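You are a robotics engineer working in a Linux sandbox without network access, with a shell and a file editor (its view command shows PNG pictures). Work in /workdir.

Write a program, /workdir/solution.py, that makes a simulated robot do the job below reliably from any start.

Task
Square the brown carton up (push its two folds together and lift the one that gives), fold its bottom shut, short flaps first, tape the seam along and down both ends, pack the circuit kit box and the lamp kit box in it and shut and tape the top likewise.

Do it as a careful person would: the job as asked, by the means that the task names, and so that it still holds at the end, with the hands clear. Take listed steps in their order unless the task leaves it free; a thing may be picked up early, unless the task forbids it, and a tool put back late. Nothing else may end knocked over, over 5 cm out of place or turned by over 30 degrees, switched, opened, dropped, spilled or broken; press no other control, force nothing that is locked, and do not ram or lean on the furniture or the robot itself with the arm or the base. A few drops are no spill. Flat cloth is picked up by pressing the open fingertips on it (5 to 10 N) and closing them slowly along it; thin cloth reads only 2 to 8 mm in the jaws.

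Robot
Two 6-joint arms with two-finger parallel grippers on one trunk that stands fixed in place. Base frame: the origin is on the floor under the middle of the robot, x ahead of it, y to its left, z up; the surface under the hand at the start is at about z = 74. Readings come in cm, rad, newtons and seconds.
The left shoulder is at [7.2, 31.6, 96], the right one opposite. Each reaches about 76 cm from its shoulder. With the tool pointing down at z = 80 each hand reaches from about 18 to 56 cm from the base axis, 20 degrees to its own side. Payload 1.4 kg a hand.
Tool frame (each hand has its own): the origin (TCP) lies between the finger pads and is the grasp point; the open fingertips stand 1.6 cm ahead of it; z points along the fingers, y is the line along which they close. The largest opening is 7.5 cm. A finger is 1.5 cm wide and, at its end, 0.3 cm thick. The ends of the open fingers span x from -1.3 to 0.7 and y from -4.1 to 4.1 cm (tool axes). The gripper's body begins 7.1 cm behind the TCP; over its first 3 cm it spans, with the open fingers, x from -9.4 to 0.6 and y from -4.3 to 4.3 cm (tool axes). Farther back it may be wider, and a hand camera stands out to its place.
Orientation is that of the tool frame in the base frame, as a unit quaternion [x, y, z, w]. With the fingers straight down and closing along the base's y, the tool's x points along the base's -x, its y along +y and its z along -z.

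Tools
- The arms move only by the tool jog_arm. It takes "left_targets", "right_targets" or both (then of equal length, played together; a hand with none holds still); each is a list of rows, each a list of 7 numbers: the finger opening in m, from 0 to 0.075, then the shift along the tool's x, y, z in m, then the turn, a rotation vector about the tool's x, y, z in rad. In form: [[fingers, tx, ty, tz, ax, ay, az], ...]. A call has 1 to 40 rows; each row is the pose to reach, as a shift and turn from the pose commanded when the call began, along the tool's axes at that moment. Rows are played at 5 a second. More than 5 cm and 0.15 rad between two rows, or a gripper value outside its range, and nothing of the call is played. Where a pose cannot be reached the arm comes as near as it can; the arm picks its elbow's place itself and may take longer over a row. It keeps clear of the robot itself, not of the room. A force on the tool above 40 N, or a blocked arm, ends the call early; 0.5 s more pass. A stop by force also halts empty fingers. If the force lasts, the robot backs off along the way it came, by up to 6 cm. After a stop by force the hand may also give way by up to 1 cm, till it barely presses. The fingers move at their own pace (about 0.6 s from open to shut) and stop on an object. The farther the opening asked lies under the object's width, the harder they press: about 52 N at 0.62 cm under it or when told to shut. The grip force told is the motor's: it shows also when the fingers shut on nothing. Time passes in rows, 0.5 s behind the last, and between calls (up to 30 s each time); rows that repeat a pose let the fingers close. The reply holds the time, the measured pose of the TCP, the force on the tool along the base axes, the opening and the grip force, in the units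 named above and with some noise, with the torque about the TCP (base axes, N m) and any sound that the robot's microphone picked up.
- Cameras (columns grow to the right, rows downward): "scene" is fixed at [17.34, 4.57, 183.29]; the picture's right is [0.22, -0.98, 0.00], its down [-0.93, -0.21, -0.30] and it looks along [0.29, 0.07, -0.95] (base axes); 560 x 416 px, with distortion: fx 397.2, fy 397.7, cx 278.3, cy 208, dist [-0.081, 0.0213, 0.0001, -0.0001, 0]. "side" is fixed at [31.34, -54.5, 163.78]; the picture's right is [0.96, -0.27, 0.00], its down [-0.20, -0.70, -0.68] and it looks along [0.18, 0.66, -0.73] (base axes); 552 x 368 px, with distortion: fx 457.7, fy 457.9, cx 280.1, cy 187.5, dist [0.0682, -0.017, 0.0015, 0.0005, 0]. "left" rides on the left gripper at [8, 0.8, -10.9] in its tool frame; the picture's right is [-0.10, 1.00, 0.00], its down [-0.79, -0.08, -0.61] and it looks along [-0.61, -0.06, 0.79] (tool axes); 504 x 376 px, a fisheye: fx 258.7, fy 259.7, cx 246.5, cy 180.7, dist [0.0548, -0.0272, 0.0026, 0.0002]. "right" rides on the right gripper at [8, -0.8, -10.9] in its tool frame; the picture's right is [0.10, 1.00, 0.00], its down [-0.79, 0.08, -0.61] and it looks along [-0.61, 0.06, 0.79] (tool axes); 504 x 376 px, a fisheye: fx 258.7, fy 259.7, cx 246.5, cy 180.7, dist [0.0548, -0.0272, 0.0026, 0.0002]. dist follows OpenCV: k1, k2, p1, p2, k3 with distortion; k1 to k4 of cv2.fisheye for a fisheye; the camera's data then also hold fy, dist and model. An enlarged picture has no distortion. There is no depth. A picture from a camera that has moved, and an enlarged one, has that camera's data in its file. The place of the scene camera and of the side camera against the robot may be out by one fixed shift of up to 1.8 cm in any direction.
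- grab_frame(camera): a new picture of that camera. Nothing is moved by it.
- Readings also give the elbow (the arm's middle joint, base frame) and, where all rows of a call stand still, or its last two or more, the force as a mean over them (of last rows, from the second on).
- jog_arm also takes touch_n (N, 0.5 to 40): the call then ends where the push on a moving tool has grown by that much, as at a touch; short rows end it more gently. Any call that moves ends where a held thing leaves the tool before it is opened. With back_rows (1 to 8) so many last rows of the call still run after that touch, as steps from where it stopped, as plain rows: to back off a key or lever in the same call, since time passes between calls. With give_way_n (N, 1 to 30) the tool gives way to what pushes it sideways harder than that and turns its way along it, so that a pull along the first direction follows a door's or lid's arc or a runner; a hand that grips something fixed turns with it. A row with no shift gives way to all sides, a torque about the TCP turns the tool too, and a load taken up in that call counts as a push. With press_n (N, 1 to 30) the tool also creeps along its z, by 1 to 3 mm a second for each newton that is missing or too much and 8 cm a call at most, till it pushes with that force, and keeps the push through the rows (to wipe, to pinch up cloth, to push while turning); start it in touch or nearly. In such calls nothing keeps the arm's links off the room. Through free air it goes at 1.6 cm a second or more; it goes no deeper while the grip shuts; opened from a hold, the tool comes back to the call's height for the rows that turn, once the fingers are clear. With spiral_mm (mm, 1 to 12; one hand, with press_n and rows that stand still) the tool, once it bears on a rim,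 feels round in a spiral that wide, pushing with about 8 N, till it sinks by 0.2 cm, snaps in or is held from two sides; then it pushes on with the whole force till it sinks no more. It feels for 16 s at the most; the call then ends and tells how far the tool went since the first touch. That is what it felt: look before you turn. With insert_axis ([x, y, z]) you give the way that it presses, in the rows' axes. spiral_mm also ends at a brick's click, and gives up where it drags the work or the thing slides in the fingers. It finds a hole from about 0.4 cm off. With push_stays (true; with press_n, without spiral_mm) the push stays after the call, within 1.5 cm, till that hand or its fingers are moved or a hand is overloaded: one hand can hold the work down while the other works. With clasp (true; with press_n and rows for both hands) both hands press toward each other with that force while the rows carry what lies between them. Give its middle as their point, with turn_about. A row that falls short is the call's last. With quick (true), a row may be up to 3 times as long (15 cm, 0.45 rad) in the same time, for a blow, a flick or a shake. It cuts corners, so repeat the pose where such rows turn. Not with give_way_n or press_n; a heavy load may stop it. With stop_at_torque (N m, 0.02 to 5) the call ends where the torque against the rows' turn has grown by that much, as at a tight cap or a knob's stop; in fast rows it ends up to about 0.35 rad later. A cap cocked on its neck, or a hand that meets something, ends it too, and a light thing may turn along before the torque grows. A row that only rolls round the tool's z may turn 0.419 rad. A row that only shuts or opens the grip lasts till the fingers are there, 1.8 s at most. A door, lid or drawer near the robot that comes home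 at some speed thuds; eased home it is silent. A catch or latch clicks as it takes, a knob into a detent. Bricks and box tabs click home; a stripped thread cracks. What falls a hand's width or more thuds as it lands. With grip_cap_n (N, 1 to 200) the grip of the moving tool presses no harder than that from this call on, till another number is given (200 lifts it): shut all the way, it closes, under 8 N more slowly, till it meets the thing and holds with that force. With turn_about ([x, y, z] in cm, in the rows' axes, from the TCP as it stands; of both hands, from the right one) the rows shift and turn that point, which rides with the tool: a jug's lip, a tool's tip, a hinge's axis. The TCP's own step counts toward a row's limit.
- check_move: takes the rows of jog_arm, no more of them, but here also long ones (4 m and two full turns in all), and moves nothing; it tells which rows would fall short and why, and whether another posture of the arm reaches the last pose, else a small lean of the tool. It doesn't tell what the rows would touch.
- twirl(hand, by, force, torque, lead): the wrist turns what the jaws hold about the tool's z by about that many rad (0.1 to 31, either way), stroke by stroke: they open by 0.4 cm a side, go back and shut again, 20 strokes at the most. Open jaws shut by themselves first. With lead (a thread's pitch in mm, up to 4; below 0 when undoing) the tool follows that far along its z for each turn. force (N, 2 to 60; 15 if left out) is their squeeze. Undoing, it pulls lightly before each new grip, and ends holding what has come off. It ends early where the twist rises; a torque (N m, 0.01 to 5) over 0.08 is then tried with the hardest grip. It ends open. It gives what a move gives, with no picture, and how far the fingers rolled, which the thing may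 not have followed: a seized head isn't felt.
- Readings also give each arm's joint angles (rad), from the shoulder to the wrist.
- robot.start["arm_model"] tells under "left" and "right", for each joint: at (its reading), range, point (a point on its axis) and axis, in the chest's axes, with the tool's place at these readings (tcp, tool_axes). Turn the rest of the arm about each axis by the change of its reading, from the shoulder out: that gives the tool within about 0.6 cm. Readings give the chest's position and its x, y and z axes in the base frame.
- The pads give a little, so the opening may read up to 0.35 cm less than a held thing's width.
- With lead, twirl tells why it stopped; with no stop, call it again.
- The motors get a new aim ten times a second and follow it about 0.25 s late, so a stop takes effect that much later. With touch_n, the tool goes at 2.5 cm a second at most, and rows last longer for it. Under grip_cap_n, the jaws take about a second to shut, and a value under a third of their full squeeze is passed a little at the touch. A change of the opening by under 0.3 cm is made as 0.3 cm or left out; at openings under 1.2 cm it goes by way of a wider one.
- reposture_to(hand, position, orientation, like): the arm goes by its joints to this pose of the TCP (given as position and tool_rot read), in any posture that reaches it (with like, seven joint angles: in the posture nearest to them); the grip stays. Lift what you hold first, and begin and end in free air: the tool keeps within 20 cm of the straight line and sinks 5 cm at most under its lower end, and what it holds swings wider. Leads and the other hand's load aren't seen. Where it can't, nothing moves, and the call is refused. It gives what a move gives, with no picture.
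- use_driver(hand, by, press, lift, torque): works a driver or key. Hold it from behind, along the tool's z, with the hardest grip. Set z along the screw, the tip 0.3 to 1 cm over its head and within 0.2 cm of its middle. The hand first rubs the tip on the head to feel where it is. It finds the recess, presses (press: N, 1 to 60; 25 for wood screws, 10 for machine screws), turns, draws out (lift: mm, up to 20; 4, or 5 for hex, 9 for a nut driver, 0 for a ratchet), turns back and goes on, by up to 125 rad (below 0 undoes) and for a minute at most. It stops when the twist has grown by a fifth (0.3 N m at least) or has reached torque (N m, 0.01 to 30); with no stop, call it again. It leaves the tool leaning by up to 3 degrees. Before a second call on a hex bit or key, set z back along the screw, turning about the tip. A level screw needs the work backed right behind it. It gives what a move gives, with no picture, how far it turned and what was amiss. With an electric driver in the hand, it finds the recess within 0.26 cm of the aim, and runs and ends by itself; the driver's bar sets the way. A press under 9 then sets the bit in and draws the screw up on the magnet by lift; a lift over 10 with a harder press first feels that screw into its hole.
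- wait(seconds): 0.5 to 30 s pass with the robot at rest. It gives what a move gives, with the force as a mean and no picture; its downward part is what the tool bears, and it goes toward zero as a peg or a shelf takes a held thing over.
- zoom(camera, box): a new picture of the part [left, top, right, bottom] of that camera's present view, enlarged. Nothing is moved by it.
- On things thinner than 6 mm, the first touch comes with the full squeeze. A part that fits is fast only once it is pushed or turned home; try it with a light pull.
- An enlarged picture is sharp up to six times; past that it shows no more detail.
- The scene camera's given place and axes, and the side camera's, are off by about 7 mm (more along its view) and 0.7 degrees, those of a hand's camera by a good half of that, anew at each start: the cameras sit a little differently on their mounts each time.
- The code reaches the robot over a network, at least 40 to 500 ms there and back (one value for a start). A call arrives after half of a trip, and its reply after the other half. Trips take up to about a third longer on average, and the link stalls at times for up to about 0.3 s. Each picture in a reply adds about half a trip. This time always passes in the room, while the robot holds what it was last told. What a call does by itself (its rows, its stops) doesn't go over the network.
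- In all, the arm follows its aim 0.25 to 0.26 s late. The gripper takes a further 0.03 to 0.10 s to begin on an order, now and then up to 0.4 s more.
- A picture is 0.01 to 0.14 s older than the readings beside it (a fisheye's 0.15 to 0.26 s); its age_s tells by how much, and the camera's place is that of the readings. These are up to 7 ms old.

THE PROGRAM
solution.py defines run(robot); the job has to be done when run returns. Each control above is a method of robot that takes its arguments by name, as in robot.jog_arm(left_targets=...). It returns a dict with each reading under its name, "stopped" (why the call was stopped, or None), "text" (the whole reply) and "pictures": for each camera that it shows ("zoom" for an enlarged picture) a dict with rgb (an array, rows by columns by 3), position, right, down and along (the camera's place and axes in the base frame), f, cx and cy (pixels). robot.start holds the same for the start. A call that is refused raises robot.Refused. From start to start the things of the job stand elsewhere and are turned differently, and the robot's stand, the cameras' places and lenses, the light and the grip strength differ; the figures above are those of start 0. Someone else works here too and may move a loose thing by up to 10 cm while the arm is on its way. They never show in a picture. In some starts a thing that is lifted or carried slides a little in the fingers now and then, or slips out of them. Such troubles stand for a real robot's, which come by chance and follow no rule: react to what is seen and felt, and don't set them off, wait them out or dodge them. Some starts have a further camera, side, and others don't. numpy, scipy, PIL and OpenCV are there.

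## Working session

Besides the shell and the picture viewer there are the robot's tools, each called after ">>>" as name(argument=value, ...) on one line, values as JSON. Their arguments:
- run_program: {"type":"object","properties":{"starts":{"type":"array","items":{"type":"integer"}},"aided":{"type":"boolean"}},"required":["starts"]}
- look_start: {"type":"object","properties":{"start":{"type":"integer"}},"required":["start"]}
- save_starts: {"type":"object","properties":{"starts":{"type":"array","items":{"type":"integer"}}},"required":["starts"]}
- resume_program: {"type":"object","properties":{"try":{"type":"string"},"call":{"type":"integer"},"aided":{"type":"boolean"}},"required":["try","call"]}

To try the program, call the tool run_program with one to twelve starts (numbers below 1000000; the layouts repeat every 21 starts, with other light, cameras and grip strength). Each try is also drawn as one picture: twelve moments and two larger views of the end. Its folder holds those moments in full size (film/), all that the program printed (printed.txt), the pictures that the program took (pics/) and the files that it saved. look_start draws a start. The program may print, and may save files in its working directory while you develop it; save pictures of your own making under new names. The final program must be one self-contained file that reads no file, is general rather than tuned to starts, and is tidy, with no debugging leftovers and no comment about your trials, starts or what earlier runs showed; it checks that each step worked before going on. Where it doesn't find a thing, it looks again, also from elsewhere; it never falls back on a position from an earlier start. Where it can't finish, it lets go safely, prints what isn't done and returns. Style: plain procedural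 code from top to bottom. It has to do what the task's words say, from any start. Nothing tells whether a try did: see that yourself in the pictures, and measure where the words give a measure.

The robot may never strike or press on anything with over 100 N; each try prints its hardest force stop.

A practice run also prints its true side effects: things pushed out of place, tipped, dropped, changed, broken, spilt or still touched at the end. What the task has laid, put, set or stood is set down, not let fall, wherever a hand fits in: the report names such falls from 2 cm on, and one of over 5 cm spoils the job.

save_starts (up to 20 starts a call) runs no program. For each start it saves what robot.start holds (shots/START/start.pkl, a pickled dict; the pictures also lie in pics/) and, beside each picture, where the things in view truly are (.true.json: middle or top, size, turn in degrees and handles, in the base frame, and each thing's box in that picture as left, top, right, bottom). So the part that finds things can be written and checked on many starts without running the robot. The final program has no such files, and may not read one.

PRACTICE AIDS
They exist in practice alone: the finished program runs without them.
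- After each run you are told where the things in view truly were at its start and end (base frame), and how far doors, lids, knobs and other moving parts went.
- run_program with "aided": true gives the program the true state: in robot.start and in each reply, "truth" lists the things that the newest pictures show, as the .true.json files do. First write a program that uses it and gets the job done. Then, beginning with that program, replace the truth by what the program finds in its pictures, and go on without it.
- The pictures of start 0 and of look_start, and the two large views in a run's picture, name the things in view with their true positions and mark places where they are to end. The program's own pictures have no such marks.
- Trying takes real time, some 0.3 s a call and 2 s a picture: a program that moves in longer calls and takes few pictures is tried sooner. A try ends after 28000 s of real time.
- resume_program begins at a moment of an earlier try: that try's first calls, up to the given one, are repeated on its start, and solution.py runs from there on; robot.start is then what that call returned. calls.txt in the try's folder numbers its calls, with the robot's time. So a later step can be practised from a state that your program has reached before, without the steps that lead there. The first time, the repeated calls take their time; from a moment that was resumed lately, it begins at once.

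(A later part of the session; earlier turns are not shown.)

```bash
cd /workdir && cat src/ORDER && wc -l src/*.py && cat mk.sh && cat src/steps.py
```

```text
kin.py motion.py sight.py dev.py kits.py square.py fold.py tape.py pack.py steps.py
   114 src/dev.py
   166 src/fold.py
   233 src/kin.py
   171 src/kits.py
   183 src/motion.py
   248 src/pack.py
   414 src/sight.py
   233 src/square.py
   125 src/steps.py
   283 src/tape.py
  2170 total
#!/bin/bash
python3 - "$@" <<'P'
import sys,pickle,base64,os,numpy as np
a=sys.argv[1:]; res=None
if len(a)>1:
    with open(a[1]+'/states.pkl','rb') as f:
        while True:
            try: st=pickle.load(f)
            except EOFError: break
            if st['n']==int(a[2]): res=base64.b64encode(pickle.dumps(st)).decode()
    assert res
src=''.join(open('src/'+f).read() for f in open('src/ORDER').read().split())+open(a[0]).read()
st=a[1].split('start')[-1] if len(a)>1 else None
side=pickle.load(open(f'shots/{st}/start.pkl','rb'))['pictures'].get('side') if st and os.path.exists(f'shots/{st}') else None
src+=f'\nSIDE0={side and {k:np.array(v).tolist() for k,v in side.items() if k!="rgb"}!r}'
src+=f'\nRESUME={res!r}\n_run=run\ndef run(robot):\n    try: _run(robot)\n    finally: record()\n'
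compile(src,'solution.py','exec'); open('solution.py','w').write(src)
P
st=${2##*start}; [ -z "$NODRY" ] && timeout 300 python3 dry.py ${st:-${ST:-2}} 2>&1 | tail -${DN:-25}
true


# ---------------------------------------------------------------- the job

def unmoved():
    """Look whether the carton and the things round it are still where they were."""
    before, aims = PLACE["carton"], [arm["aim"] for arm in ARM.values()]
    strayed = take_stock()
    find("carton")
    parked = any(arm["aim"] is not aim for arm, aim in zip(ARM.values(), aims))
    return not strayed and not parked and (np.abs(PLACE["carton"] - before) < [1, 1, 4]).all()


def square_up():
    flat, angle, heights = SHAPES["carton"], 0, itertools.cycle((1.05, 1.25, 0.85))
    tries = dict.fromkeys(KITS, 0)
    for _ in range(16):
        if angle:
            C = placed(*PLACE["carton"], 7.65) @ inv(LYING)
            take_hold(C, angle)
        else:
            park(*HANDS)
            SHAPES["carton"] = flat
            take_stock()
            find("carton")
            place = squaring_place(tries)
            if not make_room(place, tries) or not unmoved():
                continue
            if np.abs(place - PLACE["carton"]).max() > 1 and not drag(place):
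                continue
            C = find("carton")
            travel(left=backstop(C, -21, 3)[:2], right=cage(C, 20, 4, 10)[:2])
            if not unmoved():
                continue
            C = placed(*PLACE["carton"]) @ SLID
            if not open_up(C, next(heights)):
                continue
        lean_over(C, angle, 4)
        PLACE["carton"], SHAPES["carton"] = place_of(C @ LYING), tube(90)
        park(*HANDS)
        angle = wall_angle()
        if angle > 85:
            return
        if not angle:
            PLACE["carton"] = place_of(C)
    raise Stuck("the carton did not open")


def fold_shut(farthest):
    take_stock()
    see_flaps(0, (0, 0))
    fold_short(farthest)
    pinch_corner(deck())
    expect(0.12 < ARM["right"]["gap"] < 0.8 or DRY, "the short flaps did not fold")
    take_stock(())
    swing_round(taping_place()[0] + [0.4, 0.4, -1.5])
    see_flaps(70, (27, 0))
    for _ in range(3):
        if fold_first():
            fold_second()
            if min(see_flaps(70, (46, 46))) > 25:
                return
        else:
            press_far_flap(farthest)
            see_flaps(70, (27, 0))
    raise Stuck("the long flaps did not fold")


def tape_shut():
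    on_far_wall = False
    for _ in range(4):
        take_stock()
        line_up()
        try:
            take_gun()
            hold_shut()
            on_far_wall |= tape()
            put_back("right", STATE["home"])
        except Dropped:
            after_drop("right")
            move(left=raised("left", ARM["left"]["aim"], max(0, TABLE + STATE["top"] + 9 - ARM["left"]["aim"][2, 3])), step=1.5, fresh=True)
        if well_taped() and on_far_wall:
            return
    raise Stuck("the tape does not run all along the seam and down both ends")


def fill():
    take_stock()
    turn_over()
    see_flaps(0, (0, 0))
    park("left")
    take_stock()
    pack()
    slide(folding_place()[0])


def stand_clear():
    """Set down whatever is held, let go of the carton and take the hands away."""
    for hand in ("right", "left", "right"):
        arm = ARM[hand]
        with contextlib.suppress(Stuck, STATE["robot"].Refused):
            if arm.get("held"):
                move(**{hand: raised(hand, arm["aim"], 10)}, step=1, fresh=True)
                put_back(hand)
            elif arm["grip"] < 2:
                move(**{hand: (arm["aim"], 2)}, hold=2)
            park(hand)


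def run(robot):
    steps = [("find the things", calibrate), ("square the carton up", square_up), ("stand it bottom up", stand_up),
             ("fold the bottom shut", lambda: fold_shut(135)), ("tape the bottom", tape_shut), ("pack the kit boxes", fill),
             ("fold the top shut", lambda: fold_shut(118)), ("tape the top", tape_shut)]
    begin(robot)
    steps = steps[S.get("step", 0):] #D
    try:
        while steps:
            S["step"] = 8 - len(steps); print(f"==== [{S['n']}] {steps[0][0]}") #D
            steps[0][1]()
            steps.pop(0)
    except Exception as trouble:
        print(f"Stopped: {trouble}. Not done: {', '.join(name for name, _ in steps)}.")
        import traceback; print(traceback.format_exc()) if not isinstance(trouble, Stuck) else None #D
        builtins.print(f"Stopped: {trouble}. Not done: {', '.join(name for name, _ in steps)}.") #D
        stand_clear()
```

```bash
cd /workdir && cat src/square.py
```

```text
# ---------------------------------------------------------------- squaring up

OUTER_PAD = np.array([0.6, -3.75, 1.6])
SIGN = {"left": -1, "right": 1}
SLID = frame([-1.4, 0, 0])


def on_sheet(C, hand, spot, height, press=0.0):
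    """Shut fingertips on a spot of the flat carton, the hand on its side so that they do not slip."""
    point = at(C, [*spot[:2], height])
    heading = np.degrees(np.arctan2(*(point - BASE[hand])[1::-1]))
    return tip(point, tool(heading + spot[2], 48, 90 * SIGN[hand])), 0, -press * UP


def backstop(C, x, height, push=0.0, press=0.0):
    """The left fingertips by the left fold."""
    return C @ tip([x, -2, height], tool(35, 48, -90), (-0.9, 0, 1.6)), 0, C[:3, :3] @ [push, 0, -press]


def cage(C, x, height, tilt, push=0.0, press=0.0):
    """The open right hand with one pad by the right fold and the other fingertip over the back wall."""
    return C @ tip([x, -2, height], rot("y", tilt) @ tool(90, 65), OUTER_PAD), 7.5, C[:3, :3] @ [-push, 0, -press], OUTER_PAD


def opened(C, angle, push=0.0, press=0.0):
    a = np.radians(angle)
    return *cage(C, 3.2 + 15 * np.cos(a) + 0.3 * np.sin(a), 15 * np.sin(a) - 0.8, 15, push, press)[:3], OUTER_PAD * [1, press < 10, 1]


def backstop_poses(C):
    return [backstop(C @ SLID, x, h)[0] for x, h in ((-18, 0.4), (-21, 1.5), (-26, 9))]


def in_the_way(box, place):
    """By how much a box is too near the flat carton's way to a place, or the left hand and the leaning wall there."""
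    now, C = placed(*PLACE["carton"]), placed(*place)
    free = min(clear("left", T, 0, [box]) for T in backstop_poses(C))
    if sum(apart(now, C)) > 0.01:
        free = min([free] + [distance(rim(blend(now, C, s) @ frame(3 * UP), 18.4, 12.7), [box]) for s in (0.25, 0.5, 0.75, 1)])
    return max(0, 1.5 - min(free, distance(rim(C @ frame([-21.5, 0, 3]), 4, 12.7), [box])))


def squaring_place(tries):
    """Where the flat carton is best squared up: where it lies, unless a place nearby is much better. Kit boxes count as
    fixed if they are far away or have had their tries at being set aside."""
    now = PLACE["carton"]
    near = [name for name in KITS if tries[name] < 3 and min(np.linalg.norm(PLACE[name][:2] - BASE[hand][:2]) for hand in HANDS) < 69]
    fixed = obstacles("carton", *near)

    def score(place, least):
        C = placed(*place)
        fits = min(5 * room(rim(C @ frame([0, 3.5, 0]), 18.4, 9.2)) + 5, 5 * room(at(C, [[-20.5, -2, 0]])) - 7,
                   5 * distance(rim(C @ frame([-3, 0, 3]), 21.4, 12.7), fixed) + 3)
        if fits > least:
            fits = min(fits, ease("left", backstop_poses(C), 0, fixed, least))
        if fits > least:
            fits = min(fits, ease("right", [cage(C, 20, 1, 10)[0], opened(C, 90)[0], opened(C, 135)[0]], 7.5, fixed, least))
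        for out in (0, 6):
            if fits > least:
                fits = min(fits, out + ease("right", [frame(-out * C[:3, 1]) @ C @ LYING @ FIRST_PINCH], 4, fixed, least - out))
        return fits - sum(1.5 + 3 * tries[name] if name in near else 20 for name in KITS if fits > least and in_the_way(bounds(name), place) > 0.6)

    options = [(3 + np.hypot(x - now[0], y - now[1]) / 8 + abs(yaw - now[2]) / 30, (x, y, yaw))
               for x in range(42, 59, 2) for y in range(-26, 12, 2) for yaw in range(-135, -65, 7)]
    place, fits = choose([(0, tuple(now))] + options, score)
    print("square at", f1(now), "->", f1(place), "margin", round(fits)) #D
    return np.array(place, float)


def make_room(place, tries):
    """Set aside the kit boxes that are in the way of the carton and of the left hand; tell whether the way is free."""
    for name in sorted(KITS, key=lambda name: -np.linalg.norm(PLACE[name][:2] - place[:2])):
        if in_the_way(bounds(name), place) > 0.7:
            tries[name] += 1
            shift_kit(name, lambda name, spot: 8 * in_the_way(bounds(name, spot), place) + in_work_area(spot))
    return all(in_the_way(bounds(name), place) <= 0.7 for name in KITS)


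def drag(place):
    """Slide the flat carton to a place under the fingertips, unless something has been moved meanwhile; tell whether it was done."""
    A, B, others = placed(*PLACE["carton"]), placed(*place), obstacles("carton")
    way, easy = [blend(A, B, s) for s in (0, 0.5, 1)], {}
    for hand in HANDS:
        for spot in itertools.product((-14, -8, 0, 8, 14), (-9, -3, 3, 9), (0, -20, 20)):
            easy[hand, spot] = ease(hand, [on_sheet(T, hand, spot, 0.8)[0] for T in way], 0, others, 0)

    def score(spots, least):
        worst = min(easy[key] for key in zip(HANDS, spots))
        for T in way:
            if worst > least:
                worst = min(worst, 5 * hand_gap(*(on_sheet(T, *key, 0.8)[0] for key in zip(HANDS, spots))) - 18)
        return worst

    pairs = itertools.product(*([spot for h, spot in easy if h == hand] for hand in HANDS))
    spots, worst = choose([(60 / np.hypot(a[0] - b[0], a[1] - b[1]) + abs(a[2] + 1j * b[2]) / 20 + np.hypot(a[0] + b[0], a[1] + b[1]) / 20, (a, b))
                           for a, b in pairs if b[0] - a[0] > 7], score)
    print("drag", spots, "margin", round(worst)) #D

    def both(T, *how):
        return {hand: on_sheet(T, hand, spot, *how) for hand, spot in zip(HANDS, spots)}

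    travel(**{hand: point[:2] for hand, point in both(A, 5).items()})
    if not unmoved():
        return False
    move(**both(A, 1.5), step=1, hold=1)
    move(**both(A, 0.8, 10), step=0.5, hold=2, learn=HANDS)
    for s in np.linspace(0, 1, 3 + int(np.dot(apart(A, B), [1, 15]) / 5))[1:]:
        move(**both(blend(A, B, s), 0.8, 10), step=1, hold=1, learn=HANDS)
    settle(*HANDS, rounds=2)
    move(**both(B, 6), step=1, fresh=True)
    PLACE["carton"] = place
    park(*HANDS)
    return True


def open_up(C, height):
    """Feel for the table, push the right fold at a height above it till the left one meets the left fingertips, push on
    and lift it; tell whether the folds came nearer to each other."""
    def ends():
        return at(inv(C) @ ARM["left"]["pose"], [-0.9, 0, 1.6]), at(inv(C) @ ARM["right"]["pose"], OUTER_PAD)

    def span():
        return np.linalg.norm(np.subtract(*ends()))

    def tell(tag): print(S["n"], tag, 'L', f1(ends()[0],2), 'R', f1(ends()[1],2), 'd', round(span(),2), 'F', f1(ARM['left']['force']@C[:3,:3],0), f1(ARM['right']['force']@C[:3,:3],0)) #D
    move(left=backstop(C, -18.6, 0.9), right=cage(C, 21, 1.2, 13), step=1, hold=1)
    move(left=backstop(C, -18.6, 0.1, 0, 8), right=cage(C, 21, 0, 13, 0, 7), step=0.4, hold=2, learn=HANDS)
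    tell("table") #D
    height += np.clip(ends()[1][2], -0.3, 0.45)
    move(right=cage(C, 20.2, height, 10), step=0.5, hold=1)
    settle("right", within=0.08)
    tell("near") #D
    move(right=cage(C, 18.4, height, 10, 3), step=0.3, hold=2)
    tell("touch") #D
    low, push = ends()[0][2], 7
    while push < 27 and (span() > 33 or DRY) and max(np.linalg.norm(arm["force"]) for arm in ARM.values()) < 32:
        push, fold = push + 5, max(17.7, ends()[1][0] - 0.5)
        move(left=backstop(C, -18.4, low, push - 7, 8), right=cage(C, fold, height, 10, push), step=0.4, hold=2)
    tell("squeeze"); snap() #D
    flat, fold = span(), ends()[1][0]
    for inward, up, press in ((0.4, 3.5, 2), (2, 8, 4)):
        if span() > 32 or DRY:
            move(left=backstop(C, -18.4, low, push - 7, 8), right=cage(C, fold - inward, up, 10, push, press), step=0.4, hold=2)
            tell("lift"); snap() #D
    if 32 < span() < flat - 0.7 or DRY:
        return True
    if span() > 32:
        move(left=backstop(C, -18.4, low, 12, 8), right=cage(C, fold, 1.5, 10, 17), step=0.5, hold=1)
    move(left=[backstop(C, -19, 2.5), backstop(C, -21, 6)], right=[cage(C, 20, 3, 10), cage(C, 21, 7, 10)], step=1, fresh=True)
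    return False


def lean_over(C, start, seconds):
    """Press the walls on beyond upright and keep them there a while, so that they spring back to square."""
    def tell(tag): print(S["n"], tag, 'L', f1(at(inv(C)@ARM['left']['pose'],[-.9,0,1.6]),2), 'R', f1(at(inv(C)@ARM['right']['pose'],OUTER_PAD),2), 'F', f1(ARM['left']['force']@C[:3,:3],0), f1(ARM['right']['force']@C[:3,:3],0)) #D
    for angle, push in ((45, 13), (62, 8), (78, 5)):
        if angle > start + 8:
            move(left=backstop(C, -18.4, 0.35, push), right=[opened(C, a, push, 3) for a in (angle - 8, angle)], step=0.8, hold=1)
            tell(angle); snap() #D
    move(left=backstop(C, -18.4, 0.35, 4), right=opened(C, 88, 4, 23), step=0.6, hold=1)
    tell(88); snap() #D
    away = backstop(C, -26, 9)[0]
    move(left=[backstop(C, -21, 1.5), away] + swing("left", away, aside("left", raised("left", away, 9), 25), 3), fresh=True)
    tell("left"); snap() #D
    for angle, rows in ((112, 2), (135, int(5 * seconds))):
        move(right=[opened(C, a, 4, 14 if a > 105 else 20) for a in (angle - 11, angle)], step=0.8, hold=rows)
        tell(angle); snap() #D
    move(right=[frame(0.04 * (135 - a) * UP) @ opened(C, a)[0] for a in (125, 110, 95, 85)], step=0.6, fresh=True)
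    move(right=shifted("right", 5 * UP + 3 * C[:3, 0]))
    snap("end") #D


def take_hold(C, angle):
    """Bring both hands to the half-opened carton."""
    travel(left=backstop(C, -21, 3)[:2], right=(frame(4 * UP + 2 * C[:3, 0]) @ opened(C, angle)[0], 7.5))
    move(left=backstop(C, -19.5, 0.7), right=frame(UP + C[:3, 0]) @ opened(C, angle)[0], step=1, hold=1, learn=HANDS)
    move(left=backstop(C, -18.6, 0.35), right=opened(C, angle), step=0.5, hold=1, learn=HANDS)


def tube(angle):
    """The opened carton lying on its front wall, with its end walls at an angle to it."""
    lean = 15.2 * np.array([np.cos(np.radians(angle)), 0, np.sin(np.radians(angle))])
    corners = np.array([[-11.1, 0, 0.1], [11.1, 0, 0.1], [11.1, 0, 0.1] + lean, [-11.1, 0, 0.1] + lean])
    depth = np.array([0, 12.6, 0])
    return {"card": np.array([[p - depth, q - depth, q + depth, p + depth] for p, q in zip(corners, np.roll(corners, 1, axis=0))])}


def wall_angle():
    """Look at the carton that lies on its front wall, and tell how far it is open; 0 if it lies flat."""
    if DRY: S["opens"] = S.get("opens", 0) + 1; PLACE["carton"], SHAPES["carton"] = PLACE["carton"], tube(88); return [60, 88][S["opens"] > 1 or not os.environ.get("TWICE")] #D
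    for slid in (0, -6, -12, -18, 6):
        C = placed(*PLACE["carton"], 7) @ frame([slid, 0, 0])
        picture = look("scene", C[:3, 3], 30)
        fits = [fit([picture], lambda v: moved(tube(v[3]), v[:3]), [*place_of(C), angle], [3, 3, 10, 15]) for angle in (90, 65, 40, 20)]
        values, doubt, share = max(fits, key=lambda f: f[2] * (f[1][:2].max() < 1.2))
        print("tube", f1(values), f1(doubt, 2), round(share, 2)) #D
        if share > 0.6 and values[3] > 12:
            PLACE["carton"], SHAPES["carton"] = values[:3], tube(values[3])
            return values[3]
    return 0


LYING = frame([-7.45, 0, 7.65])
FLAP_PINCH = frame([4, -9.5, 7.65], tool(135, 0, -90))
FIRST_PINCH = frame([4, -9.5, 7.65], rot("x", -20) @ tool(135, 0, -90))
UPENDED = frame(12.55 * UP, rot("x", -90))


def stand_up():
    """Take the lying carton by its uppermost bottom flap and stand it bottom up."""
    take_stock()
    STATE["top"] = 17.8
    place, _ = folding_place(lambda place, least: ease("right", [placed(*place) @ UPENDED @ FLAP_PINCH @ frame([0, 0, back]) for back in (0, -5)], 3, [], least))
    C = placed(*PLACE["carton"], 7.65)
    P = C @ FIRST_PINCH
    back = frame(0.8 * UP - 6 * C[:3, 1]) @ P
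    travel(right=(back, 4))
    move(right=P, step=1.5, hold=1, learn=HANDS)
    show("at flap", "r") #D
    move(right=[(frame(2 * UP) @ P, 1.5), (frame(6 * UP) @ P, 0)], step=0.8, hold=2)
    show("pinch", "r"); snap() #D
    expect(0.12 < ARM["right"]["gap"] < 0.8 or DRY, "the flap was not caught")
    A, B = ARM["right"]["aim"] @ inv(FLAP_PINCH), placed(*place) @ UPENDED
    move(right=[frame((4 * np.sin(np.pi * s) ** 0.5 + 1.5 * s) * UP) @ blend(A, B, s) @ FLAP_PINCH for s in np.linspace(0.05, 0.999, 12)], hold=1, fresh=True)
    settle("right", rounds=2)
    show("turned", "r"); snap() #D
    move(right=B @ FLAP_PINCH, step=0.5, hold=1)
    move(right=(B @ FLAP_PINCH, 3), hold=2)
    move(right=B @ FLAP_PINCH @ frame([0, 0, -9]))
    PLACE["carton"] = np.array(place, float)
    set_carton(17.8, 0, 0, 0)
```

```bash
cd /workdir && cat src/kits.py src/motion.py
```

```text
# ---------------------------------------------------------------- kit boxes

KITS = ("circuit kit box", "lamp kit box")


def expect(condition, trouble):
    if not condition:
        raise Stuck(trouble)


def confirm(name, hand):
    """Look at a thing from a hand that hovers over it; tell whether it is still where it was. If the hand hides too much
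    of it, it is enough that the bare table shows nowhere in its place."""
    pictures = (look_at(name), look(hand))
    seen = [locate([picture], SHAPES[name], PLACE[name]) for picture in pictures]
    print("  confirm", name, *(None if place is None else f1(place - PLACE[name], 2) for place in seen)) #D
    seen = [place for place in seen if place is not None]
    if seen:
        before, PLACE[name] = PLACE[name], seen[-1]
        return (np.abs(seen - before) < [2, 2, 10]).all()
    cores = [(colour, 0.6 * dots(faces) + 0.4 * faces.mean((0, 1))) for colour, faces in moved(SHAPES[name], PLACE[name])]
    print("  bare", [round(float(np.mean(sample(picture, colour, core[None]) < -0.5)), 2) for picture in pictures for colour, core in cores]) #D
    return all(np.mean(sample(picture, colour, core[None]) < -0.5) < 0.1 for picture in pictures for colour, core in cores)


def take(hand, name, grasp, opening, width, squeeze):
    """Close a hand on a thing that lies on the table; tell whether it is held."""
    STATE.update(busy=name, width=width) #D
    travel(**{hand: (raised(hand, placed(*PLACE[name]) @ grasp, 7), opening)})
    if not confirm(name, hand):
        return False
    T = placed(*PLACE[name]) @ grasp
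    move(**{hand: raised(hand, T, 5.5)}, step=1, hold=1, learn=[hand])
    stopped = move(**{hand: T}, step=0.8, hold=1, touch_n=22)
    if not stopped:
        settle(hand, rounds=1, within=0.3)
        move(**{hand: (T, 0)}, hold=6, grip_cap_n=squeeze)
        show("gripped", [hand]) #D
        if abs(ARM[hand]["gap"] - width) < 0.6:
            ARM[hand]["held"] = {"name": name, "grasp": grasp, "opening": opening}
            return True
        move(**{hand: (T, opening)}, hold=3)
    move(**{hand: raised(hand, T, 7)}, step=1.5, fresh=True, grip_cap_n=200)
    return False


def let_go(hand, opening, rise=7):
    T = ARM[hand]["aim"]
    ARM[hand].update(load=(0.0, np.zeros(3)), held=None)
    move(**{hand: T})
    move(**{hand: (T, opening)}, hold=3)
    move(**{hand: raised(hand, T, rise)}, step=1.5, fresh=True, grip_cap_n=200)
    STATE.update(busy=None, width=0) #D


def put_back(hand, place=None):
    """Set down what a hand holds at a place, or else where it was taken from."""
    held = ARM[hand]["held"]
    place = PLACE[held["name"]] if place is None else place
    P = placed(*place) @ held["grasp"]
    for _ in range(3):
        move(**{hand: swing(hand, ARM[hand]["aim"], raised(hand, P, 14)) + [frame(2.5 * UP) @ P]}, hold=1, fresh=True)
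        settle(hand, rounds=2)
        move(**{hand: frame(-0.2 * UP) @ P}, step=0.5, hold=1)
        if apart(ARM[hand]["pose"], P)[0] < 2:
            break
        resync(hand)
    let_go(hand, held["opening"], 12)
    PLACE[held["name"]] = place


def after_drop(hand):
    """Take a hand that has lost its load up and away, without closing it on anything."""
    print("DROPPED", S["n"], f1(ARM[hand]["pose"][:3, 3])) #D
    move(**{hand: (raised(hand, ARM[hand]["aim"], 8), 6)}, step=1.5, fresh=True, grip_cap_n=200)
    STATE.update(busy=None, width=0) #D
    park(hand)


def kit_grasp(flip, pitch, along):
    return frame([0, 0, 0], rot("z", flip)) @ frame([along, 0, 3.9 + max(0, 38 - pitch) / 8], tool(0, pitch))


def askew(grasp, skew):
    """A grasp turned about the upright; the closing jaws turn the box into line with them."""
    return frame(grasp[:3, 3], rot("z", skew) @ grasp[:3, :3])


def take_kit(hand, name, grasp):
    """Grip a kit box, gently enough not to crush it; tell whether it is held."""
    if take(hand, name, grasp, 7.3, 4.7, 30):
        ARM[hand]["load"] = (2.0, inv(grasp)[:3, 3])
    return bool(ARM[hand].get("held"))


def kit_rim(T):
    return rim(T @ frame(3 * UP), 8, 2.4)


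def in_work_area(place):
    """How deep a kit box at a place lies in the part of the table where the standing carton is moved about."""
    return max(0, -distance(kit_rim(placed(*place)), [(placed(42, -4, 0), np.array([19, 25, 50]))]))


def kit_way(name, place, hand, grasp):
    """A kit box's straight way to a place, and the least height at which the hand and the box, should it sag, pass over everything."""
    way = [blend(placed(*PLACE[name]), placed(*place), s) for s in np.linspace(0, 1, 9)]
    others = obstacles(name)
    for height in (2.5, 5.5, 10.5, 22):
        over = [frame(height * UP) @ T for T in way]
        if min(distance(rim(T, 8, 2.4) - 2.5 * UP, others) for T in over) > 1.2 and min(clear(hand, T @ grasp, 5, others) for T in over[1:-1]) > 1:
            break
    return way, height


def relay(name, hand, unfit):
    """The best grasp, skew and new place by which one hand can set a kit box down elsewhere, and how good they are."""
    A, others = placed(*PLACE[name]), obstacles(name)
    grasps = [((90 - pitch) / 15 + abs(along) / 2 + abs(skew) / 8, (kit_grasp(flip, pitch, along), skew))
              for flip in (0, 180) for pitch in (85, 70, 55, 45, 35, 28)
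              for along, skew in ((0, 0), (-3, 0), (-5.5, 0), (-7, 0), (-6.5, -20), (-6.5, 20))]
    (grasp, skew), easy = choose(grasps, lambda g, least: ease(hand, [frame(z * UP) @ A @ askew(*g) for z in (0, 3)], 7.5, others, least))
    if easy < 0:
        return -np.inf, hand, grasp, skew, None

    def score(place, least):
        B, least = placed(*place), max(least, -150)
        fits = min(5 * room(kit_rim(B)), 4 * distance(kit_rim(B), others) - 4)
        if fits > max(least, 0):
            fits = min(fits, ease(hand, [B @ grasp], 7.5, others, max(least, 0)))
        if fits <= max(least, 0):
            return -np.inf
        fits -= unfit(name, place)
        return fits - (kit_way(name, place, hand, grasp)[1] / 5.5) ** 2 if fits > least else fits

    turned = place_of(A @ frame([0, 0, 0], grasp[:3, :3] @ TOOL0.T))[2]
    options = []
    for x, y in itertools.product(range(30, 72, 3), range(-60, 62, 3)):
        outward = np.degrees(np.arctan2(y - BASE[hand][1], x - BASE[hand][0]))
        for turn in ((outward + off - turned + 180) % 360 - 180 for off in (0, -25, 25, -50, 50)):
            options.append((np.hypot(*(A[:2, 3] - [x, y])) / 8 + abs(turn) / 90, np.array([x, y, PLACE[name][2] + turn])))
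    place, fits = choose(options, score)
    return fits + min(easy, 6) - (0 if place is None else np.hypot(*(A[:2, 3] - place[:2])) / 20), hand, grasp, skew, place


def shift_kit(name, unfit, least=-np.inf):
    """Carry a kit box low over the table, to the place that unfit(name, place) finds least fault with; tell whether there
    was a way that is good enough to try."""
    find(name)
    fits, hand, grasp, skew, place = max((relay(name, hand, unfit) for hand in HANDS), key=lambda plan: plan[0])
    if fits <= least:
        print("no shift", name, round(max(fits, -999))) #D
        return False
    print("shift", name, hand, f1(PLACE[name]), "->", f1(place), "margin", round(fits), "h", kit_way(name, place, hand, grasp)[1], "p", round(np.degrees(np.arcsin(-grasp[2, 2]))), "skew", skew) #D
    if take_kit(hand, name, askew(grasp, skew)):
        ARM[hand]["held"]["grasp"] = grasp
        PLACE[name] = place_of(placed(*PLACE[name]) @ askew(grasp, skew) @ inv(grasp))
        way, height = kit_way(name, place, hand, grasp)
        try:
            move(**{hand: [raised(hand, T @ grasp, height) for T in way] + [raised(hand, way[-1] @ grasp, 1.2)]}, step=2, hold=1, fresh=True)
            show("carried", [hand]) #D
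            move(**{hand: raised(hand, way[-1] @ grasp, -0.1)}, step=0.5, hold=1, learn=[hand])
            let_go(hand, 7.3)
            PLACE[name] = place
        except Dropped:
            after_drop(hand)
    park(hand)
    find(name)
    return True

# ---------------------------------------------------------------- moving

STATE = {}
NO_PUSH = (np.zeros(3), np.array([0.0, 0.0, 1.6]))


class Stuck(Exception):
    """A step could not be done."""


class Dropped(Stuck):
    """A thing has left the hand that carried it."""


def note(reply):
    """Keep the readings of a reply."""
    STATE["heard"] = STATE.get("heard", "") + str(reply.get("heard") or "")
    for hand, arm in ARM.items():
        if hand + "_position" in reply:
            arm["read"] = frame(reply[hand + "_position"], Rotation.from_quat(reply[hand + "_tool_rot"]).as_matrix())
            arm["q"] = joints(hand, arm["read"])[0]
            arm["pose"] = true_pose(hand, arm["q"])
            arm["force"] = np.array(reply[hand + "_force"])
            arm["gap"] = reply[hand + "_finger_gap"]
            arm["posture"] = list(reply[hand + "_joint angles"])
    return reply


def call(name, **arguments):
    return note(getattr(STATE["robot"], name)(**arguments))


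def adopt(hand, sent):
    """Take a pose, as the controller reads it, for the commanded one."""
    ARM[hand].update(sent=sent, aim=true_pose(hand, joints(hand, sent)[0]), trim=np.zeros(6), lead=np.zeros(6), push=NO_PUSH)


def resync(hand):
    """Give the controller the last pose again as an absolute one, so that what it was told is known exactly."""
    arm = ARM[hand]
    print("resync", hand, f1(miss(hand))) #D
    arm["lost"] = True
    with contextlib.suppress(STATE["robot"].Refused):
        call("reposture_to", hand=hand, position=arm["sent"][:3, 3].tolist(), like=arm["posture"],
             orientation=Rotation.from_matrix(arm["sent"][:3, :3]).as_quat().tolist())
        arm["lost"] = False
    if arm["lost"]: print("!! resync refused") #D


def lead(hand, T, force, spot):
    """How far each soft joint has to be told beyond its place to bear its load and to exert a force with a spot of the tool;
    never so far that the controller takes the arm for blocked."""
    P, A, _ = chain(hand, joints(hand, T)[0])
    weight, centre = ARM[hand]["load"]
    bend = (torques(P, A, force, at(T, spot)) + torques(P, A, weight * UP, at(T, centre))) / STIFF
    return bend / max(1, np.abs(bend).max() / 0.305)


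def lag(hand):
    """How far each joint is from where the aim needs it, leaving out the direction in which the tool pushes."""
    arm = ARM[hand]
    force, spot = arm["push"]
    along = force / max(np.linalg.norm(force), 1e-9)
    short = along * (along @ (at(arm["pose"], spot) - at(arm["aim"], spot)))
    return reading_for(hand, frame(short) @ arm["aim"])[0] - arm["q"]


def move(left=None, right=None, step=3.0, turn=0.12, hold=0, fresh=False, learn=(), **options):
    """Move one hand or both through waypoints; tell why the move was stopped, if it was.

    A waypoint is a pose, (pose, opening), (pose, opening, force) or (pose, opening, force, spot of the tool that exerts
    it); an opening of None stays as it is. The hands reach their n-th waypoints together, slowly where one comes close
    to the robot's beam. The hands named in learn add their present lag to a trim of their joints, which lasts until a
    move is fresh.
    """
    ways = {hand: way if isinstance(way, list) else [way] for hand, way in zip(HANDS, (left, right)) if way is not None}
    count = max(map(len, ways.values()))
    knots = {}
    for hand, way in ways.items():
        arm = ARM[hand]
        trim = np.clip(arm["trim"] + lag(hand), -0.2, 0.2) if hand in learn else arm["trim"]
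        knots[hand] = [{key: arm[key] for key in ("aim", "grip", "lead", "trim")}]
        for i, point in enumerate(way + way[-1:] * (count - len(way))):
            point = point if isinstance(point, tuple) else (point,)
            pose, grip, force, spot = point + (None, *NO_PUSH)[len(point) - 1:]
            knots[hand].append({"aim": pose, "grip": knots[hand][-1]["grip"] if grip is None else grip, "push": (force, spot),
                                "lead": lead(hand, pose, force, spot), "trim": trim * (1 - fresh * (i + 1) / count)})
    path = {hand: [] for hand in knots}
    for i in range(count):
        parts = 1
        for hand, k in knots.items():
            a, b = k[i:i + 2]
            far, angle = apart(a["aim"], b["aim"])
            more = np.abs(a["lead"] + a["trim"] - b["lead"] - b["trim"]) @ [50, 50, 40, 25, 18, 5]
            safe = max(0.5, 1.2 * min(from_beam(hand, blend(a["aim"], b["aim"], s)) for s in (0, 0.5, 1)) - 1)
            parts = max(parts, int(np.ceil(max((far + more / 3) / step, (angle + more / 25) / turn, (far + 6 * angle) / safe))))
        for hand, k in knots.items():
            for s in np.arange(1, parts + 1) / parts:
                row = {key: k[i][key] + s * (k[i + 1][key] - k[i][key]) for key in ("grip", "lead", "trim")}
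                row.update(aim=blend(k[i]["aim"], k[i + 1]["aim"], s), push=k[i + 1]["push"])
                row["sent"] = chain(hand, np.clip(reading_for(hand, row["aim"])[0] + row["lead"] + row["trim"], LOW, HIGH))[2]
                path[hand].append(row)
    for rows in path.values():
        rows += rows[-1:] * hold
    return play(path, options)


def check_loads(stopped):
    for hand, arm in ARM.items():
        if arm.get("held") and (arm["gap"] < 1 or f"({hand} hand): the held thing left" in stopped):
            name = arm["held"]["name"]
            arm.update(held=None, load=(0.0, np.zeros(3)))
            raise Dropped(f"the {name} slipped out of the fingers")


def short_rows(path):
    """The same path, with more rows wherever a step is too long for the controller."""
    fine, last = {hand: [] for hand in path}, {hand: ARM[hand] for hand in path}
    for rows in (dict(zip(path, rows)) for rows in zip(*path.values())):
        parts = 1 + int(np.max([np.divide(apart(last[hand]["sent"], row["sent"]), (4.9, 0.148)) for hand, row in rows.items()]))
        for hand, row in rows.items():
            fine[hand] += [{**row, "sent": blend(last[hand]["sent"], row["sent"], s / parts)} for s in range(1, parts + 1)]
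        last = rows
    return fine


def play(path, options):
    """Send the rows of a path, in as many calls as it takes. A hand that cannot reach a row stays at the one before.
    A stretched arm reckons its own friction as a great force, so its first stop by force is not believed."""
    goals, patient = {hand: rows[-1]["aim"] for hand, rows in path.items()}, True
    while any(path.values()):
        path = short_rows(path)
        done, targets = min(40, *map(len, path.values())), {}
        for hand, rows in path.items():
            steps = [(row["grip"], inv(ARM[hand]["sent"]) @ row["sent"]) for row in rows[:done]]
            targets[hand + "_targets"] = [[float(np.clip(grip, 0, 7.5)) / 100, *(D[:3, 3] / 100).tolist(), *turn_of(D).tolist()] for grip, D in steps]
        reply = call("jog_arm", **targets, **options)
        stopped = reply["stopped"] or ""
        short = dict(re.findall(r"(left|right) hand out of reach.*?row (\d+)", reply["text"]))
        done = min([done, *map(int, re.findall(r"row (\d+)", stopped)[:1] or short.values())])
        for hand in short: print(f"[{S['n']}] SHORT", hand, done, "of", len(path[hand]), re.search(hand + " hand out of reach.*", reply["text"]).group(0)[55:200]) #D
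        for hand, rows in path.items():
            arm = ARM[hand]
            if stopped:
                adopt(hand, arm["read"])
            elif hand in short:
                arm.update(rows[done - 2] if done > 1 else {})
                rows[done:] = [{**{key: arm[key] for key in row}, "grip": row["grip"]} for row in rows[done:]]
            else:
                arm.update(rows[done - 1])
            arm["grip"] = rows[done - 1]["grip"]
            if stopped or short:
                resync(hand)
        check_loads(stopped)
        if patient and any(f"({hand} hand): the force on the tool" in stopped and ARM[hand]["q"][2] < 0.65 for hand in path):
            patient, done = False, done - 1
        elif stopped and "held thing left" not in stopped:
            return stopped
        path = {hand: rows[done:] for hand, rows in path.items()}
    return "out of reach" if any(np.dot(apart(ARM[hand]["aim"], goal), [1, 6]) > 1.5 for hand, goal in goals.items()) else None


def miss(hand):
    """How far the tool is from its aim."""
    return ARM[hand]["pose"][:3, 3] - ARM[hand]["aim"][:3, 3]


def settle(*hands, rounds=3, within=0.15):
    """Trim the joints until the tools are at their aims."""
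    for _ in range(rounds):
        ways = {}
        for hand in hands:
            arm = ARM[hand]
            if np.dot(apart(arm["pose"], true_pose(hand, arm["q"] + lag(hand))), [1, 6]) > within:
                ways[hand] = (arm["aim"], None, *arm["push"])
        if not ways or move(**ways, step=1.0, hold=1, learn=hands):
            break


def shifted(hand, by):
    return frame(by) @ ARM[hand]["aim"]
```

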